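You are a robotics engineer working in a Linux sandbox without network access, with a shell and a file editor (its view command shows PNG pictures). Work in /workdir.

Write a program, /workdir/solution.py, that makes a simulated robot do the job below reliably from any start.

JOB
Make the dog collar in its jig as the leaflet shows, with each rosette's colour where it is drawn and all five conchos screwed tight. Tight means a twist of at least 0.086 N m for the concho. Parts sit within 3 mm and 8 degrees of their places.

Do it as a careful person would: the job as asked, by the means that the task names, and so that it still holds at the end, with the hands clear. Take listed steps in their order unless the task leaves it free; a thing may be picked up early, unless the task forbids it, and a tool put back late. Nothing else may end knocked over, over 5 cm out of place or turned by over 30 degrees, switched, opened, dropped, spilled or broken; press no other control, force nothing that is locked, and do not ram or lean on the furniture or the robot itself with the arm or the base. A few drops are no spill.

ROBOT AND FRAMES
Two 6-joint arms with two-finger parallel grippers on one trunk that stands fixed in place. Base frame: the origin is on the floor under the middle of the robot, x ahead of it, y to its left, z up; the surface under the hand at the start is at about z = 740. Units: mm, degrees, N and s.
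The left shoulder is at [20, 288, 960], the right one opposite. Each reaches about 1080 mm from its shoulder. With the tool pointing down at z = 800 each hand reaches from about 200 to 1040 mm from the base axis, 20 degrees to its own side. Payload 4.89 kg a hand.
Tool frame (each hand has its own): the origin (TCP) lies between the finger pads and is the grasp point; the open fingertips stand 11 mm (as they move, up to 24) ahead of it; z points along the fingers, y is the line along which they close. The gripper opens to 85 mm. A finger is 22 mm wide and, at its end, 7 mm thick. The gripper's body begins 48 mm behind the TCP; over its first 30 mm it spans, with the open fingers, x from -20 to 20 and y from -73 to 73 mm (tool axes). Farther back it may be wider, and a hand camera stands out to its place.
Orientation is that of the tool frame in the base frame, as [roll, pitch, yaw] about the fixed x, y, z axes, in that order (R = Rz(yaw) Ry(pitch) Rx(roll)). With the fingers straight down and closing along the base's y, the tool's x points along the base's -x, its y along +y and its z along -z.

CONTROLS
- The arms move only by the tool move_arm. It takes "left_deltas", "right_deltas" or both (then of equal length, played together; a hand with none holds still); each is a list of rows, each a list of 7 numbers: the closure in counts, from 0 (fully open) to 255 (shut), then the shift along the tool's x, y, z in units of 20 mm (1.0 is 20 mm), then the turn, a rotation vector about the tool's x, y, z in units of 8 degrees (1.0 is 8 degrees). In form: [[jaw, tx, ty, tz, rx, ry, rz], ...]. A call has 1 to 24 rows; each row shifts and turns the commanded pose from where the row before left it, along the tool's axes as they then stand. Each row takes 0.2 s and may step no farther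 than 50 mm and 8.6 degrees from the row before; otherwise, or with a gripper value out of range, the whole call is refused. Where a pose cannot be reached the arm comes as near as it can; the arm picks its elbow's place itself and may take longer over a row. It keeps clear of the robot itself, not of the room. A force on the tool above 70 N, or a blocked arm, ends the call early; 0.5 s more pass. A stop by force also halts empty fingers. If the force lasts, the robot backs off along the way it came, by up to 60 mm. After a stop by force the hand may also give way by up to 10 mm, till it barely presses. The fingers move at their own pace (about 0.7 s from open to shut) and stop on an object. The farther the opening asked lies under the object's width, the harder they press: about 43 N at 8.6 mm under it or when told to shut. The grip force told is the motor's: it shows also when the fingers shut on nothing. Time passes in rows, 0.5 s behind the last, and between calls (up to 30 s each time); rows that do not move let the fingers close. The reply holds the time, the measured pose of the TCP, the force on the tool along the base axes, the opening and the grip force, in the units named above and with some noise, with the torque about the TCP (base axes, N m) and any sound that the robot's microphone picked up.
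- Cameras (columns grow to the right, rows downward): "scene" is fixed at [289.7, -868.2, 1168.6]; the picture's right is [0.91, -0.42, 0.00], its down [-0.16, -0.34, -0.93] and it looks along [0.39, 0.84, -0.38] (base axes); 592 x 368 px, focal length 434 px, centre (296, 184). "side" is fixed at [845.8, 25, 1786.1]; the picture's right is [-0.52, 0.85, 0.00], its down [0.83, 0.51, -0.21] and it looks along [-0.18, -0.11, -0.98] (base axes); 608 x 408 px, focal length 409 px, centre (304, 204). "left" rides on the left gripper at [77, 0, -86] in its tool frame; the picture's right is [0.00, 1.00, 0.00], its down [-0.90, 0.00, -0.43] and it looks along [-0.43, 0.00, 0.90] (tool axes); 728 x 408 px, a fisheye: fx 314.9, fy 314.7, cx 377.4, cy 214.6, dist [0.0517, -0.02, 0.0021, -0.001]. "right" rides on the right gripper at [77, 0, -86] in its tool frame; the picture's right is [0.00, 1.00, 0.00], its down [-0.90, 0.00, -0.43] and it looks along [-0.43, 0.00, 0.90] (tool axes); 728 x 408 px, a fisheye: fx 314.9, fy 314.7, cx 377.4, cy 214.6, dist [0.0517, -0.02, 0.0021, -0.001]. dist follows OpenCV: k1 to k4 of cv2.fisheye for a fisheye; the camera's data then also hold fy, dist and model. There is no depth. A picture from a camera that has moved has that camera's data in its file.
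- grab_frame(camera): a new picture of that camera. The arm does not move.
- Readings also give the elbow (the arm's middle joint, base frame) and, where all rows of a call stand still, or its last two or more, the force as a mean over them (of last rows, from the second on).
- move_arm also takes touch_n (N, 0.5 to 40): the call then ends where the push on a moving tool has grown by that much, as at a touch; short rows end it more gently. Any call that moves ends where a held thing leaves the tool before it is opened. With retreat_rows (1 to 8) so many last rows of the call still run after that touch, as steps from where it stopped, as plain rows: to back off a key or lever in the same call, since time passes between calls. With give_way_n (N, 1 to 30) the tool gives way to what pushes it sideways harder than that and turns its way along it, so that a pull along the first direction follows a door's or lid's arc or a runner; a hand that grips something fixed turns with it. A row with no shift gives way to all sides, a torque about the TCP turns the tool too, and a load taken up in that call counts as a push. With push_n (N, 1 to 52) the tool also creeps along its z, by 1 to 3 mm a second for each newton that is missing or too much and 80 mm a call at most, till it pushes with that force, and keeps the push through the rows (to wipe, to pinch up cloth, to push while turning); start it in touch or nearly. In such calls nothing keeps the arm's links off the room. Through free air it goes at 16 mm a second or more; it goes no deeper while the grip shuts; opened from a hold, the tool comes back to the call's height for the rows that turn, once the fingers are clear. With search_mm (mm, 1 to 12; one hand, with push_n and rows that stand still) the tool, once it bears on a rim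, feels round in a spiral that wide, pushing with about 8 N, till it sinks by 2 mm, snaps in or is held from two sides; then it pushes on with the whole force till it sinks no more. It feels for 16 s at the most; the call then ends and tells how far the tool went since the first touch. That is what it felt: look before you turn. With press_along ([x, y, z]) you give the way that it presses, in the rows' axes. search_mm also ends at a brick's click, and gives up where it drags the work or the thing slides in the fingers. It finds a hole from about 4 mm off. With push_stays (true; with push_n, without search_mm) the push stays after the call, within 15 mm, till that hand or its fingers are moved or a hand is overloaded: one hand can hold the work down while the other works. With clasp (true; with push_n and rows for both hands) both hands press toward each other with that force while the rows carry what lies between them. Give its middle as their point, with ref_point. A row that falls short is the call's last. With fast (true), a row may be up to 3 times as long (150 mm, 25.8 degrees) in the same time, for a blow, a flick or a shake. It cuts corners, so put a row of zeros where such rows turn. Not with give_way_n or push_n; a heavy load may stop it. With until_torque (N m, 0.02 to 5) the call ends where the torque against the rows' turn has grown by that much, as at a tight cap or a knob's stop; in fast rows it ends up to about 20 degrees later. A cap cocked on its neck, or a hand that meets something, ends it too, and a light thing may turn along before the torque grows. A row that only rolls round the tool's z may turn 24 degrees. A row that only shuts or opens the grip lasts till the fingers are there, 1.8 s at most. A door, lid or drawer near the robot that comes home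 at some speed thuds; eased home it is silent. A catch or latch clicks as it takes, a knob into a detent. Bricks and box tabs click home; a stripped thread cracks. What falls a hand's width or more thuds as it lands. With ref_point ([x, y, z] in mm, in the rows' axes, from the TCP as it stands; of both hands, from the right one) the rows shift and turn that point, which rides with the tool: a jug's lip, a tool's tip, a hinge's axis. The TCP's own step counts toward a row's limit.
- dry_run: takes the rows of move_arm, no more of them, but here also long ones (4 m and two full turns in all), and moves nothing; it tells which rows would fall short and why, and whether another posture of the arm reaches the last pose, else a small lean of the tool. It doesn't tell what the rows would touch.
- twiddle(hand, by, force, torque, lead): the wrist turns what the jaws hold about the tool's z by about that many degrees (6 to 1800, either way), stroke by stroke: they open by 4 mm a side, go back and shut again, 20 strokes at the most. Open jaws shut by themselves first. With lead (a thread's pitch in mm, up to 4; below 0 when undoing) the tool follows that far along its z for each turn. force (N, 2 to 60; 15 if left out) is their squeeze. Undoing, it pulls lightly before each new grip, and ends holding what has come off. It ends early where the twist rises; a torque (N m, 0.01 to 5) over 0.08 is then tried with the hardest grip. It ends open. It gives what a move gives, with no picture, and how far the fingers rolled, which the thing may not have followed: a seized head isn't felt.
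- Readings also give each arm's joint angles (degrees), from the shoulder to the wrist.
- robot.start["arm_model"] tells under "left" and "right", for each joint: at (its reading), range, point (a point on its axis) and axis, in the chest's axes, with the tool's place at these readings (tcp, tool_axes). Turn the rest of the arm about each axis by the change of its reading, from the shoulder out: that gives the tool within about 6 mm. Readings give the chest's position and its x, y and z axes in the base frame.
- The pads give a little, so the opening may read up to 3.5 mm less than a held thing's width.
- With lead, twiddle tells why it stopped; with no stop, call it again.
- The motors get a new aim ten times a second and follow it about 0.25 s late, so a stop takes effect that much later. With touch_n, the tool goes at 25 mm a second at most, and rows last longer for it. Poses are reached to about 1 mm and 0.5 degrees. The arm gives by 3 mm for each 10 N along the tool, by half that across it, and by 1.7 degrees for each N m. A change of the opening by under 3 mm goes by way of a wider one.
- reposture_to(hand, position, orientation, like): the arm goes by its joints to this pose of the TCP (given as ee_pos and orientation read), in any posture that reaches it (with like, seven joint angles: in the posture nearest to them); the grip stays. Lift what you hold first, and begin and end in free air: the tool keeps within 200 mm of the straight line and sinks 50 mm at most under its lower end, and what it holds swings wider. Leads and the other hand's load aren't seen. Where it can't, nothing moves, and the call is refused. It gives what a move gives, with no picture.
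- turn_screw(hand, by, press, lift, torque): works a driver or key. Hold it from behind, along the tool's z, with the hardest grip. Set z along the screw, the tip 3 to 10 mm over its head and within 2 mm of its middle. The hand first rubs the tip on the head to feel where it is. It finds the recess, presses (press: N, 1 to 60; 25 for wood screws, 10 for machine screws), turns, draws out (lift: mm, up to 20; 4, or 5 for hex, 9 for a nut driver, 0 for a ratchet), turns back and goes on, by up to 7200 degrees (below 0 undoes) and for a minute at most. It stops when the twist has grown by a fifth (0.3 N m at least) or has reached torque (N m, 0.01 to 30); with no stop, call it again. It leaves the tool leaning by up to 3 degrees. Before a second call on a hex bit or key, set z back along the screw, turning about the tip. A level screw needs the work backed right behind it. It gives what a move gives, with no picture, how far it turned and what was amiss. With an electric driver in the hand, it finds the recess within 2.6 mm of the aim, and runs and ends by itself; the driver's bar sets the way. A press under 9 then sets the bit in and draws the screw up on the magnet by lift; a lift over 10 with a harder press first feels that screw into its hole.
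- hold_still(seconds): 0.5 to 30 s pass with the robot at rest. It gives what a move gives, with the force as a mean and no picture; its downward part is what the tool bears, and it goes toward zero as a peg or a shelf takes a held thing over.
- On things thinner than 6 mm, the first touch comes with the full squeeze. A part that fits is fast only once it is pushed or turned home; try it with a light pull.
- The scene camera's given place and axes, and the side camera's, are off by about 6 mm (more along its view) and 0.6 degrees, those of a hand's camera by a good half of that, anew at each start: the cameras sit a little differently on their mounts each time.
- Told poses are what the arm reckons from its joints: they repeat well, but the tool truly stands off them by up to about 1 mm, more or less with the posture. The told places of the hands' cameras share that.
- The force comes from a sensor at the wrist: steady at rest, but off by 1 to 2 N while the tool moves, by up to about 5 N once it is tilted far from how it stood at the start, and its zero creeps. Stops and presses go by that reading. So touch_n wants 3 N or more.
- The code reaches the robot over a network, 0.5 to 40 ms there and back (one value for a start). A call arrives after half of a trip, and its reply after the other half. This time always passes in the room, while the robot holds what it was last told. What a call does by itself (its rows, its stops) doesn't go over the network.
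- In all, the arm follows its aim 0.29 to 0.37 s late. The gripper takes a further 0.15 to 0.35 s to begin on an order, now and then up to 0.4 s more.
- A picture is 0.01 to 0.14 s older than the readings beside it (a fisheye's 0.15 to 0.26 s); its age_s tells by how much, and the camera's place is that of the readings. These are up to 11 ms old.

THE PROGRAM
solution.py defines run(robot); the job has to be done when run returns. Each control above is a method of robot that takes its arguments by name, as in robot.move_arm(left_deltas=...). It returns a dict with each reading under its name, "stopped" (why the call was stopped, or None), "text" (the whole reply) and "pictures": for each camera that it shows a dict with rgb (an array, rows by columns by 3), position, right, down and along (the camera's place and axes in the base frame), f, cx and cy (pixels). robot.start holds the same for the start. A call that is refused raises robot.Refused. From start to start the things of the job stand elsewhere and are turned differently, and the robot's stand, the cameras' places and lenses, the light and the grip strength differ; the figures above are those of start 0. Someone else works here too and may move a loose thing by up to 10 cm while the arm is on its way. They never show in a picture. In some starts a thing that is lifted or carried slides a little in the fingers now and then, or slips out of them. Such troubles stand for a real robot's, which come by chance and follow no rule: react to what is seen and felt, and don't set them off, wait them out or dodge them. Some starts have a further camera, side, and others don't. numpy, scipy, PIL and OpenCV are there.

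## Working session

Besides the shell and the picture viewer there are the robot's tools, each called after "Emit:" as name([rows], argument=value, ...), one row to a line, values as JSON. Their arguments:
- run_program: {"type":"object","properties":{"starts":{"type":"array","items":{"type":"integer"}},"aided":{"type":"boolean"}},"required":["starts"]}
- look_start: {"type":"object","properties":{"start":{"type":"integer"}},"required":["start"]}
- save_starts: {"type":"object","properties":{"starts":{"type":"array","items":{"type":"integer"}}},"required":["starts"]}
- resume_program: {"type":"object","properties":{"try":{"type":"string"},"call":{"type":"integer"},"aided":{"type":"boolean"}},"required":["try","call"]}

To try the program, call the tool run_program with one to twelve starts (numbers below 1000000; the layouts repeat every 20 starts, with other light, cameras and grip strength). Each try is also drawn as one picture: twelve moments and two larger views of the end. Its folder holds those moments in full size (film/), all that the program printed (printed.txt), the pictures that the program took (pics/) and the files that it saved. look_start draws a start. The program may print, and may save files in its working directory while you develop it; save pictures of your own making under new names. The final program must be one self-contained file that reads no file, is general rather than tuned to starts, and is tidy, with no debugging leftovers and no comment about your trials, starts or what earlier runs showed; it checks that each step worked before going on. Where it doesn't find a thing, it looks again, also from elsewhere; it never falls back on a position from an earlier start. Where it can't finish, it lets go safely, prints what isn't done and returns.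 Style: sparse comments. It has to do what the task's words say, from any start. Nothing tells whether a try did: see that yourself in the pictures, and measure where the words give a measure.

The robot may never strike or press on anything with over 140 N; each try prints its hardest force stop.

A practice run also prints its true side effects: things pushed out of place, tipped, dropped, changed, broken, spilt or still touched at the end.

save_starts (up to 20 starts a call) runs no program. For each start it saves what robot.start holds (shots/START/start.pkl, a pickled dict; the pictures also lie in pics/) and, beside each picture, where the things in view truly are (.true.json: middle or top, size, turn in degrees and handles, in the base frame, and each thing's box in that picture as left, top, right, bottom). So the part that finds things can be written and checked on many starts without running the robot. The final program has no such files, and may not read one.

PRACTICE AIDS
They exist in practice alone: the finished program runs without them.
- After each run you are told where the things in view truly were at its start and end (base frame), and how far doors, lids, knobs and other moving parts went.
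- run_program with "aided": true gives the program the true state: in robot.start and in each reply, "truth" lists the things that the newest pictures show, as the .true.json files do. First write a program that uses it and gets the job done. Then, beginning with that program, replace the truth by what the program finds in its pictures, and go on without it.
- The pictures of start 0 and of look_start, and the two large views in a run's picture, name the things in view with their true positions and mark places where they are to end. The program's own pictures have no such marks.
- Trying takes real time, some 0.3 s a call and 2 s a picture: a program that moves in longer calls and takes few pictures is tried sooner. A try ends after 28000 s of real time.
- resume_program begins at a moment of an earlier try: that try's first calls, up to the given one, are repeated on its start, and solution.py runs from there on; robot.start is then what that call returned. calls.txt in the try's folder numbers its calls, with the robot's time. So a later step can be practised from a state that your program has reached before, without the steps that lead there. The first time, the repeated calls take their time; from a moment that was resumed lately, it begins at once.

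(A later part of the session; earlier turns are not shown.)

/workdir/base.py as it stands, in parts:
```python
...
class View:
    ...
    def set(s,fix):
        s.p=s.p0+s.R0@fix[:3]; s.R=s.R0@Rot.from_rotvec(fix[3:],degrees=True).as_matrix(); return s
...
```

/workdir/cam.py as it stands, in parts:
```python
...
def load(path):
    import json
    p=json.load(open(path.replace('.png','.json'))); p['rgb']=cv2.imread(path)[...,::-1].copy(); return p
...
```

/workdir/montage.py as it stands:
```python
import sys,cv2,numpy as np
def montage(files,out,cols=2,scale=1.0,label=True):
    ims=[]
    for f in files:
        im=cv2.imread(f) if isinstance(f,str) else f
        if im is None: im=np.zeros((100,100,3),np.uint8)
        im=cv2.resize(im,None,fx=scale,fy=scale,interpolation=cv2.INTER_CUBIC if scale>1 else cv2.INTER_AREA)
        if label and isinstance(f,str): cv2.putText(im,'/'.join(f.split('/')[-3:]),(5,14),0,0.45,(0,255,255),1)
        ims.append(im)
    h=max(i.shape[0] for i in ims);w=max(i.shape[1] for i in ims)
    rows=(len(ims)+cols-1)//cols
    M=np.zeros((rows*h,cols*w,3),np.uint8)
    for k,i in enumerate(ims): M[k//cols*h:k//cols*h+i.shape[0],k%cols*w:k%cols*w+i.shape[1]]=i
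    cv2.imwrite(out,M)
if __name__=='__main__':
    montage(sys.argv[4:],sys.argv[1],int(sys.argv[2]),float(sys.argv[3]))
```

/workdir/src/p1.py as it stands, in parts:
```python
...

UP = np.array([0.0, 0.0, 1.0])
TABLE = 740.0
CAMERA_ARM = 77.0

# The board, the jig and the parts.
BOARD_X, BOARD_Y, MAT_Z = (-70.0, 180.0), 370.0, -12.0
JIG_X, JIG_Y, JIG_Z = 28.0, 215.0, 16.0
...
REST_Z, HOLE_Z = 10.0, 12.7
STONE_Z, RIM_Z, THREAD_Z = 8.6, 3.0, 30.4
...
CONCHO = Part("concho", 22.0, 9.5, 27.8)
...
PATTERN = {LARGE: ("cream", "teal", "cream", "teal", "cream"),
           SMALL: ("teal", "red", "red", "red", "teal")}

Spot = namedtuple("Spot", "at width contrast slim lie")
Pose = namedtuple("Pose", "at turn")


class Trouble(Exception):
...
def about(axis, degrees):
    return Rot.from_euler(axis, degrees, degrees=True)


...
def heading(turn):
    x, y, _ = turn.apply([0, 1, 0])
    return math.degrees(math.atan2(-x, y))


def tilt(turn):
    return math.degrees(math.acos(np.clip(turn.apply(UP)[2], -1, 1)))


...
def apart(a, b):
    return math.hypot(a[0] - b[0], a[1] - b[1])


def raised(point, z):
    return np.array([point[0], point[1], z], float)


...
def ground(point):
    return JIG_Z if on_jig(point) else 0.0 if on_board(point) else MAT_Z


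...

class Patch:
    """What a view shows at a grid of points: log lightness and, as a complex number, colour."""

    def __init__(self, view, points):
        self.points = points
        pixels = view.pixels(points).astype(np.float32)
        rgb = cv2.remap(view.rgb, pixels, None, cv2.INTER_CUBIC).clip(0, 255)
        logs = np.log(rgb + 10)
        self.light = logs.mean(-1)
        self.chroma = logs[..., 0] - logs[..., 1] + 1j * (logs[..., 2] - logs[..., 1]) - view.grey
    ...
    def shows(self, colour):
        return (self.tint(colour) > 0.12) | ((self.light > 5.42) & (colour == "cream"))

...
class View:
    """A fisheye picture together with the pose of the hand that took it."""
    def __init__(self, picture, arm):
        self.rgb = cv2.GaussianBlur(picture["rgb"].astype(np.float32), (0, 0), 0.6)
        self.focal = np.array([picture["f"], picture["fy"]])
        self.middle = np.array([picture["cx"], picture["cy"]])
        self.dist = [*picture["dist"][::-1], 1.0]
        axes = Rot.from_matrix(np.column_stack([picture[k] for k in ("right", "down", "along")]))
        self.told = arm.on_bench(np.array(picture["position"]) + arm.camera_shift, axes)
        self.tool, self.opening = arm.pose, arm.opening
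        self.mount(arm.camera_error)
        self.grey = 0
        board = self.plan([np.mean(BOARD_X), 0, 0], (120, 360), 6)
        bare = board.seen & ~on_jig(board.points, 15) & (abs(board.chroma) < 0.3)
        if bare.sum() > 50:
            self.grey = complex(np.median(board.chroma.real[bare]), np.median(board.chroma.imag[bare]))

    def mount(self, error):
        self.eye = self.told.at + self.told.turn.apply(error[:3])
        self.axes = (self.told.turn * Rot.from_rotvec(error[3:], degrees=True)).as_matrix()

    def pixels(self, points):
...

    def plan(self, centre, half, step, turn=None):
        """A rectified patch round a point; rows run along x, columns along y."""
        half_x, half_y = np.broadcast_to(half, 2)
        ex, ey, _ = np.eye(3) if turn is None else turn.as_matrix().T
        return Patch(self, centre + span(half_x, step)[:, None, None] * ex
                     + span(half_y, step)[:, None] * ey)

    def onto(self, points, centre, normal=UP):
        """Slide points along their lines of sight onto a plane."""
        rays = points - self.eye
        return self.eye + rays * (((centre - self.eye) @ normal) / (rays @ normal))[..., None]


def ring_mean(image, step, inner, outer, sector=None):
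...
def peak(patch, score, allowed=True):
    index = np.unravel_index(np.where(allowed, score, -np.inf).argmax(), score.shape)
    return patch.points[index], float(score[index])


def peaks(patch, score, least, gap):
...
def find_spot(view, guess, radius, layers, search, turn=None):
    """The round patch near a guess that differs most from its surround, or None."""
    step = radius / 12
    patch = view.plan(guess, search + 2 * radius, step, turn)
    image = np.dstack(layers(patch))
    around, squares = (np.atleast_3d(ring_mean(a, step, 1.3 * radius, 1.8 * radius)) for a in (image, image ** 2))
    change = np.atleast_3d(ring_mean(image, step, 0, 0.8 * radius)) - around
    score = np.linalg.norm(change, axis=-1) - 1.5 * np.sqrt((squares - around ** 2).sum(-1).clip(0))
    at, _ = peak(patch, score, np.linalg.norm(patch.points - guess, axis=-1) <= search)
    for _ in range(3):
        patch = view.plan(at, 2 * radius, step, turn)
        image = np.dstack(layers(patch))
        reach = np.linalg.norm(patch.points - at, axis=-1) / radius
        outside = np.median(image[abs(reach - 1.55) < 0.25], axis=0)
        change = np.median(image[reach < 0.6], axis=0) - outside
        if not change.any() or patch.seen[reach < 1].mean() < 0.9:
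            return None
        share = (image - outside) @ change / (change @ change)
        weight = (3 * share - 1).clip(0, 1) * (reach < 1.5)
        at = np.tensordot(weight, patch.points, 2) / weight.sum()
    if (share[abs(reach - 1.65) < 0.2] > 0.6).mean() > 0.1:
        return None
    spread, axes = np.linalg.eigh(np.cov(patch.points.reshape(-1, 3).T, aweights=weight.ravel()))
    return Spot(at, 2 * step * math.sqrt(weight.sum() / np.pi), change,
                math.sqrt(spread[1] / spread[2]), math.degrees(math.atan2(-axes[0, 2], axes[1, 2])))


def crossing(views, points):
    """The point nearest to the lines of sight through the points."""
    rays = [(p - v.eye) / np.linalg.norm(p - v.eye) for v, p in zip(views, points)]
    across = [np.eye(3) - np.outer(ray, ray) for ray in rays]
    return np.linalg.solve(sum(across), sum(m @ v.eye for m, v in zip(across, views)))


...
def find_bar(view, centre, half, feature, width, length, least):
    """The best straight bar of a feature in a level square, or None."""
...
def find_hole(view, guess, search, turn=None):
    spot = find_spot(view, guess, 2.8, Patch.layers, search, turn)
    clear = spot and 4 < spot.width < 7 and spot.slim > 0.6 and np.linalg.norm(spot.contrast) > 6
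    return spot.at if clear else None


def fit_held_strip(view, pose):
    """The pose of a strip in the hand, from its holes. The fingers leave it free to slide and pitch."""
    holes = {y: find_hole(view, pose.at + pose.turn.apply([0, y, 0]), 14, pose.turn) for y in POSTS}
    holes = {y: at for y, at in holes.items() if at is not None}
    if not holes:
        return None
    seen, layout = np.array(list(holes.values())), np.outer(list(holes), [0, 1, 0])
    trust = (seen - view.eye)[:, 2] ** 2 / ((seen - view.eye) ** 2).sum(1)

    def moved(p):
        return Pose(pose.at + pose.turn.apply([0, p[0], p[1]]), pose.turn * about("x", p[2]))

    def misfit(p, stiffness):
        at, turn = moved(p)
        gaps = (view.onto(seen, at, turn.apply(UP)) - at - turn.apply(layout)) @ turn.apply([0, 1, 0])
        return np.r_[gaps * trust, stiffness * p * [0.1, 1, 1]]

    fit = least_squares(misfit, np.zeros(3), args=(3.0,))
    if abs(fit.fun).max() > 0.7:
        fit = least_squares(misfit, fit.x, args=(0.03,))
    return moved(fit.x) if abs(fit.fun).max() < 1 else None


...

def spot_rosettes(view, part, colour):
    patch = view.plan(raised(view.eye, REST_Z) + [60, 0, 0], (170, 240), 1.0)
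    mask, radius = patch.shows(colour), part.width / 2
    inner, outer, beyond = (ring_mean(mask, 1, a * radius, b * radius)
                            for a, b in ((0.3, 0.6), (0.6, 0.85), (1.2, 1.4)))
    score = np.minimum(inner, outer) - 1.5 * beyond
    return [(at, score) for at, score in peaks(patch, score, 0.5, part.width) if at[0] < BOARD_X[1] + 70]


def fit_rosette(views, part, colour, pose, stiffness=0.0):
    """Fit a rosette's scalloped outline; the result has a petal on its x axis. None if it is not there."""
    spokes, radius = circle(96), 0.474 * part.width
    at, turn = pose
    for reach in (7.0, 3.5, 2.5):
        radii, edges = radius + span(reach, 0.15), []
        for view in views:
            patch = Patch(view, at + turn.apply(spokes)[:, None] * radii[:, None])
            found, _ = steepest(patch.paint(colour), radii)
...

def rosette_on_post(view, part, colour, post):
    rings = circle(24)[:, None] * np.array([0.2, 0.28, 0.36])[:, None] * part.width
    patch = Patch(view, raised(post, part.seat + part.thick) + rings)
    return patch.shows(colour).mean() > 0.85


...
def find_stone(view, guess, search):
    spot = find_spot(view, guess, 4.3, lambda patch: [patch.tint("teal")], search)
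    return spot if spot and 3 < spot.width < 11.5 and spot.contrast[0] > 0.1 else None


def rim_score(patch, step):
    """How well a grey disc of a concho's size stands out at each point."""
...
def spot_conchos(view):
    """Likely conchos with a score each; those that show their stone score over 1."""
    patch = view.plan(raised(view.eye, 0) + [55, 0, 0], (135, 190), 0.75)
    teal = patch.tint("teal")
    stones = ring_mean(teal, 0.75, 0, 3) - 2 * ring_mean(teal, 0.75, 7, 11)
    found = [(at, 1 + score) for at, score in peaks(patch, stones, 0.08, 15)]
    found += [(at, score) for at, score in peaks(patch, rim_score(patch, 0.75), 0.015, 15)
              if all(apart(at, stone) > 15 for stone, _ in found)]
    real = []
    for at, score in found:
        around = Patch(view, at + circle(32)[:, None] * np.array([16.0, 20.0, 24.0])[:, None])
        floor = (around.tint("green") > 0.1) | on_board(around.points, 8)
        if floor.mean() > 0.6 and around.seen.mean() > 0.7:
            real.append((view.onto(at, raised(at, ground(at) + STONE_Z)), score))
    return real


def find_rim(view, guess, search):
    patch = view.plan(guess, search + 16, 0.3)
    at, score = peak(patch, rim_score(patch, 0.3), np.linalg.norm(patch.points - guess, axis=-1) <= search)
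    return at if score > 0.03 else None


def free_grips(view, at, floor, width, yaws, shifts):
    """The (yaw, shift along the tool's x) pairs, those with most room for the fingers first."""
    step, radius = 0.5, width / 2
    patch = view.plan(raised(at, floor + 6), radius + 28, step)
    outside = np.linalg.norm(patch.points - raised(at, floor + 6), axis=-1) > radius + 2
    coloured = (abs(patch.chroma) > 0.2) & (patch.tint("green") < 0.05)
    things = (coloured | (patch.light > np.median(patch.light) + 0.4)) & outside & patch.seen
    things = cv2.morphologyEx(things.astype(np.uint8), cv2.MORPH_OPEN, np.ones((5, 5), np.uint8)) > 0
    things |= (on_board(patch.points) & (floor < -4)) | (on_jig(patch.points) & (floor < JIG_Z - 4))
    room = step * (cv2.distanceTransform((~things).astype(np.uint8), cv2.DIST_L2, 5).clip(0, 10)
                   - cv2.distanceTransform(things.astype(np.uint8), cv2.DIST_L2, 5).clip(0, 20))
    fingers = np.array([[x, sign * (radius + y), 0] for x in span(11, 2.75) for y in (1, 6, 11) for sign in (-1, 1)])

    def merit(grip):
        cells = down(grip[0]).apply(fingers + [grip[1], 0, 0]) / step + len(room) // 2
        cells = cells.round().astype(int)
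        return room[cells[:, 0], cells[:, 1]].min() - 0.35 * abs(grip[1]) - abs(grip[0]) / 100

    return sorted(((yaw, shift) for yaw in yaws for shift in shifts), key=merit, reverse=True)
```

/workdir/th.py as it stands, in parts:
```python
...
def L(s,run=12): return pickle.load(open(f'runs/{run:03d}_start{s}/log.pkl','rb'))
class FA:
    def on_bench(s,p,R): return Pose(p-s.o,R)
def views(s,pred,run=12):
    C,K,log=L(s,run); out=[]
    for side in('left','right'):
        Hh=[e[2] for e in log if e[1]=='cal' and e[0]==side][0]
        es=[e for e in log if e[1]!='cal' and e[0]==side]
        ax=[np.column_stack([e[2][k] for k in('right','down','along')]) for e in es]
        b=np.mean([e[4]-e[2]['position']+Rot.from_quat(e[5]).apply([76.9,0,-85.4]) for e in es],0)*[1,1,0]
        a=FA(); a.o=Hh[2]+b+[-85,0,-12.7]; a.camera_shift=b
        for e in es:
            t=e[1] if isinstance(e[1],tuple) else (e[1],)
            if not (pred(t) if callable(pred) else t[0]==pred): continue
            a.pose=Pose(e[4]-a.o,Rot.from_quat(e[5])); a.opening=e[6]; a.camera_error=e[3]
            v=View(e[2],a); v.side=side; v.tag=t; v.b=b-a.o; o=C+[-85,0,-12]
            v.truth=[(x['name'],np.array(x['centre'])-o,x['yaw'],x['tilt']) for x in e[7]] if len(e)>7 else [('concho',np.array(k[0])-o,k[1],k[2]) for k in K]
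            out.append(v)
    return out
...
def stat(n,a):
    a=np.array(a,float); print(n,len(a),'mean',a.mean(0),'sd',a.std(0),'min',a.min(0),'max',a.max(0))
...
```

```bash
cd /workdir && python3 - <<'E'
s=open('src/p1.py').read()
s=s.replace('''UP = np.array([0.0, 0.0, 1.0])
TABLE = 740.0
CAMERA_ARM = 77.0
''','''UP = np.array([0.0, 0.0, 1.0])
LEVEL = Rot.identity()
TABLE = 740.0
CAMERA_ARM = 77.0
CLEAR_Z = 75.0
''')
s=s.replace('''Spot = namedtuple("Spot", "at width contrast slim lie")
Pose = namedtuple("Pose", "at turn")

''','''Spot = namedtuple("Spot", "at width contrast spread")
Lead = namedtuple("Lead", "at score kind")


class Pose(namedtuple("Pose", "at turn")):
    def __mul__(self, other):
        return Pose(self.at + self.turn.apply(other.at), self.turn * other.turn)

    def inv(self):
        return Pose(-self.turn.inv().apply(self.at), self.turn.inv())

    def along(self, x=0.0, y=0.0, z=0.0):
        return Pose(self.at + self.turn.apply([x, y, z]), self.turn)

''')
s=s.replace('''        axes = Rot.from_matrix(np.column_stack([picture[k] for k in ("right", "down", "along")]))
        self.told = arm.on_bench(np.array(picture["position"]) + arm.camera_shift, axes)
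        self.tool, self.opening = arm.pose, arm.opening
        self.mount(arm.camera_error)
''','''        self.tool, self.opening = arm.pose, arm.opening
        self.told = Pose(arm.pose.at, arm.bench.turn.inv() * camera_axes(picture))
        self.place(arm.mount)
''')
s=s.replace('''    def mount(self, error):
        self.eye = self.told.at + self.told.turn.apply(error[:3])
        self.axes = (self.told.turn * Rot.from_rotvec(error[3:], degrees=True)).as_matrix()
''','''    def place(self, mount):
        """Set the camera by its offset from the TCP and the error of its told axes."""
        self.eye, turn = self.told * Pose(mount[:3], Rot.from_rotvec(mount[3:], degrees=True))
        self.axes = turn.as_matrix()
''')
s=s.replace('''class Patch:
''','''def camera_axes(picture):
    return Rot.from_matrix(np.column_stack([picture[k] for k in ("right", "down", "along")]))


class Patch:
''')
s=s.replace('''    def plan(self, centre, half, step, turn=None):''','''    def plan(self, centre, half, step, turn=LEVEL):''').replace('np.eye(3) if turn is None else turn.as_matrix().T','turn.as_matrix().T').replace('turn=None','turn=LEVEL')
s=s.replace('''    spread, axes = np.linalg.eigh(np.cov(patch.points.reshape(-1, 3).T, aweights=weight.ravel()))
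    return Spot(at, 2 * step * math.sqrt(weight.sum() / np.pi), change,
                math.sqrt(spread[1] / spread[2]), math.degrees(math.atan2(-axes[0, 2], axes[1, 2])))
''','''    spread = np.cov(patch.points.reshape(-1, 3).T, aweights=weight.ravel())
    return Spot(at, 2 * step * math.sqrt(weight.sum() / np.pi), change, spread)
''')
s=s.replace("4 < spot.width < 7 and spot.slim > 0.6 and np.linalg.norm(spot.contrast) > 6","4 < spot.width < 7 and np.trace(spot.spread) < 0.15 * spot.width ** 2")
s=s.replace("return spot.at if clear else None","return spot.at if clear and np.linalg.norm(spot.contrast) > 6 else None").replace("clear = spot and","round_hole = spot and").replace("if clear and np","if round_hole and np")
s=s.replace("find_hole(view, pose.at + pose.turn.apply([0, y, 0]), 14, pose.turn)","find_hole(view, pose.along(y=y).at, 14, pose.turn)")
s=s.replace("Pose(pose.at + pose.turn.apply([0, p[0], p[1]]), pose.turn * about(\"x\", p[2]))","pose * Pose([0, p[0], p[1]], about(\"x\", p[2]))")

a=s.index('def spot_rosettes('); b=s.index('def fit_rosette(')
s=s[:a]+'''def spot_rosettes(view):
    patch = view.plan(raised(view.eye, REST_Z) + [60, 0, 0], (170, 240), 1.0)
    leads = []
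    for part, colours in PATTERN.items():
        for colour in sorted(set(colours)):
            inner, outer, beyond = (ring_mean(patch.shows(colour), 1, a * part.width, b * part.width)
                                    for a, b in ((0.15, 0.3), (0.3, 0.43), (0.6, 0.7)))
            found = peaks(patch, np.minimum(inner, outer) - 1.5 * beyond, 0.4, part.width)
            leads += [Lead(at, score, (part, colour)) for at, score in found if at[0] < BOARD_X[1] + 70]
    return leads


'''+s[b:]
s=s.replace('''def rosette_on_post(view, part, colour, post):''','''def rosette_on_post(view, part, colour, post):''')
s=s.replace('''    real = []
''','''    leads = []
''').replace('''            real.append((view.onto(at, raised(at, ground(at) + STONE_Z)), score))
    return real''','''            leads.append(Lead(view.onto(at, raised(at, ground(at) + STONE_Z)), score, CONCHO))
    return leads''').replace("rim_score(patch, 0.75), 0.015, 15)","rim_score(patch, 0.75), 0.03, 15)")
a=s.index('def find_rim('); b=s.index('def free_grips(')
s=s[:a]+'''def facing(views, stones):
    """How a concho is turned, from how foreshortened its stone looks in the views."""
    def misfit(turn):
        normal, total = turn.apply(UP), 0.0
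        for view, stone in zip(views, stones):
            ray = stone.at - view.eye
            flatten = np.eye(3) - np.outer(ray / ray[2], UP)
            shape = flatten @ (np.eye(3) - 0.93 * np.outer(normal, normal)) @ flatten.T
            gap = np.linalg.norm(shape / np.trace(shape) - stone.spread / np.trace(stone.spread))
            total += math.sqrt(gap + 0.05) + 0.002 * stone.width * normal @ ray / np.linalg.norm(ray)
        return total

    return min((about("yz", (lean, yaw)) for lean in range(0, 91, 10) for yaw in range(-180, 180, 5)), key=misfit)


def fit_concho(views, guess):
    """A concho's middle and turn, from a view from above and slanting ones. None if there is none."""
    floor = ground(guess)
    patch = views[0].plan(raised(guess, floor + RIM_Z), 28, 0.3)
    rim, score = peak(patch, rim_score(patch, 0.3), np.linalg.norm(patch.points - guess, axis=-1) < 14)
    sights = [(view, stone) for view in views if (stone := find_stone(view, guess, 14))]
    if len(sights) >= 2:
        views, stones = zip(*sights)
        at, turn = crossing(views, [stone.at for stone in stones]), facing(views, stones)
        if tilt(turn) < 25 or (score > 0.06 and apart(at, rim) < 1.5):
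            turn = LEVEL
        return Pose(at, turn).along(z=CONCHO.thick / 2 - STONE_Z)
    if score < 0.06:
        return None
    upright = any(apart(view.onto(stone.at, raised(rim, floor + STONE_Z)), rim) < 2.5 for view, stone in sights)
    return Pose(raised(rim, floor + CONCHO.thick / 2), LEVEL if upright else about("x", 180))


'''+s[b:]
open('src/p1.py','w').write(s)

t=open('th.py').read()
t=t.replace('''class FA:
    def on_bench(s,p,R): return Pose(p-s.o,R)
''','''class FA:
    bench=Pose(np.zeros(3),LEVEL)
''').replace("a.camera_error=e[3]","a.mount=e[3]+np.r_[camera_axes(e[2]).inv().apply(e[2]['position']+b-e[4]),0,0,0]")
open('th.py','w').write(t)
E
cat > t8.py <<'E'
from th import *
import time,collections,json
R=collections.defaultdict(list)
for run,SS in((12,S),(10,S10)):
 for s in SS:
  V=views(s,'concho',run); G=collections.defaultdict(list)
  for v in V: G[tuple(v.tag[1].round())].append(v)
  for k,W in G.items():
    P=np.array(k)+W[0].b; tl=W[0].tag[2]
    W=[W[-1]]+W[:2] if len(W)>2 else W[::-1]
    t0=time.time(); c=fit_concho(W,raised(P,ground(P)+STONE_Z)+[3,-4,0]); dt=time.time()-t0
    if c is None or tl or tilt(c.turn)>1: print(run,s,P,tl,len(W),c and (c.at-P,round(tilt(c.turn)),c.turn.apply(UP)))
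    else: R[run].append([*(c.at-P)[:2],c.at[2]-ground(P),dt])
for s in (0,2,10):
  try:
    W=views(s,'stand',10); c=fit_concho([W[1],W[0],W[2]],np.array([95,190,9.])); print('stand',s,c and (c.at,tilt(c.turn),c.turn.apply(UP)))
  except Exception as e: print(s,e)
for k,a in R.items(): stat(k,a)
J=[]
for s in range(20):
    st=pickle.load(open(f'shots/{s}/start.pkl','rb')); p=st['pictures']['left']; a=FA(); a.bench=Pose(np.array([535,55,752.]),LEVEL); a.opening=85
    a.pose=Pose(np.array(st['left_ee_pos'])-a.bench.at,Rot.from_euler('xyz',st['left_orientation'],degrees=True)); a.mount=np.r_[camera_axes(p).inv().apply(np.array(p['position'])-st['left_ee_pos']),0,0,0]
    import glob
    T=[t for f in glob.glob(f'shots/{s}/pics/*.true.json') for t in (lambda j:j if isinstance(j,list) else j['things'])(json.load(open(f))) if t['name']=='face strap'][0]
    v=View(p,a); t0=time.time(); b=find_bar(v,np.array([0,0,JIG_Z]),150,lambda p:-p.light,36,400,0.25)
    o=np.array(T['centre'])-[85,0,0]-a.bench.at
    if b is None or apart(b.at,o)>25: print(s,b and b.at,o,a.pose.at)
    else: J.append([*(b.at-o)[:2],heading(b.turn),time.time()-t0])
stat('jig',J)
E
python3 t8.py
```

```text
12 4 [148.29 376.91  -1.43] 54 3 (array([0.02, 0.88, 0.06]), 60, array([0.  , 0.87, 0.5 ]))
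12 18 [ 186.95 -269.12   -1.7 ] 50 3 (array([1.04, 0.49, 1.23]), 50, array([0.77, 0.  , 0.64]))
10 0 [209.72  -7.32  -6.89] 180 2 (array([ 0.6 , -2.5 , -0.36]), 180, array([ 0., -0., -1.]))
10 0 [210.14  -6.74  -7.63] 180 2 None
10 2 [-96.22 142.9   -7.14] 180 2 (array([ 0.  , -1.  , -0.11]), 180, array([ 0., -0., -1.]))
10 4 [148.39 376.81  -1.32] 55 2 (array([-0.55,  1.  ,  0.36]), 60, array([0.  , 0.87, 0.5 ]))
10 10 [206.43  54.98  -7.46] 180 2 (array([ 0.3 , -1.  ,  0.21]), 180, array([ 0., -0., -1.]))
10 18 [ 186.   -269.3    -1.16] 53 2 (array([1.79, 1.09, 0.28]), 50, array([ 0.76, -0.07,  0.64]))
stand 0 (array([ 94.9 , 193.67,   9.4 ]), 80.0, array([0.  , 0.98, 0.17]))
stand 2 (array([ 94.14, 193.87,   9.89]), 89.99999999999999, array([0., 1., 0.]))
stand 10 (array([ 95.37, 192.5 ,   8.72]), 80.0, array([0.  , 0.98, 0.17]))
12 46 mean [ 0.2  -0.06  4.88  0.13] sd [0.47 0.49 0.46 0.01] min [-0.58 -0.87  3.64  0.11] max [1.47 1.35 5.79 0.15]
10 26 mean [ 0.23 -0.16  5.1   0.1 ] sd [0.47 0.44 0.76 0.01] min [-0.86 -1.15  2.74  0.07] max [1.32 0.8  6.64 0.11]
0 [ 100. -128.   16.] [ 100. -100.   12.] [  9.9  77.1 350.4]
2 [ -10. -172.   16.] [   0. -100.   12.] [147.1 216.4 291.4]
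9 [ 235.21 -128.8    16.  ] [-100.   50.   12.] [ 57.2 394.8 332.7]
12 [286.4  -34.25  16.  ] [-50. 100.  12.] [131.  289.8 338.1]
15 [-50. 114.  16.] [-50.  50.  12.] [ 76.7 403.1 254. ]
18 None [ 0. 50. 12.] [149.3 269.3 251.5]
jig 14 mean [-0.43 -7.29  0.    0.83] sd [3.94 8.54 0.   0.01] min [ -6.  -22.   -0.    0.8] max [ 8.    6.   -0.    0.86]
```

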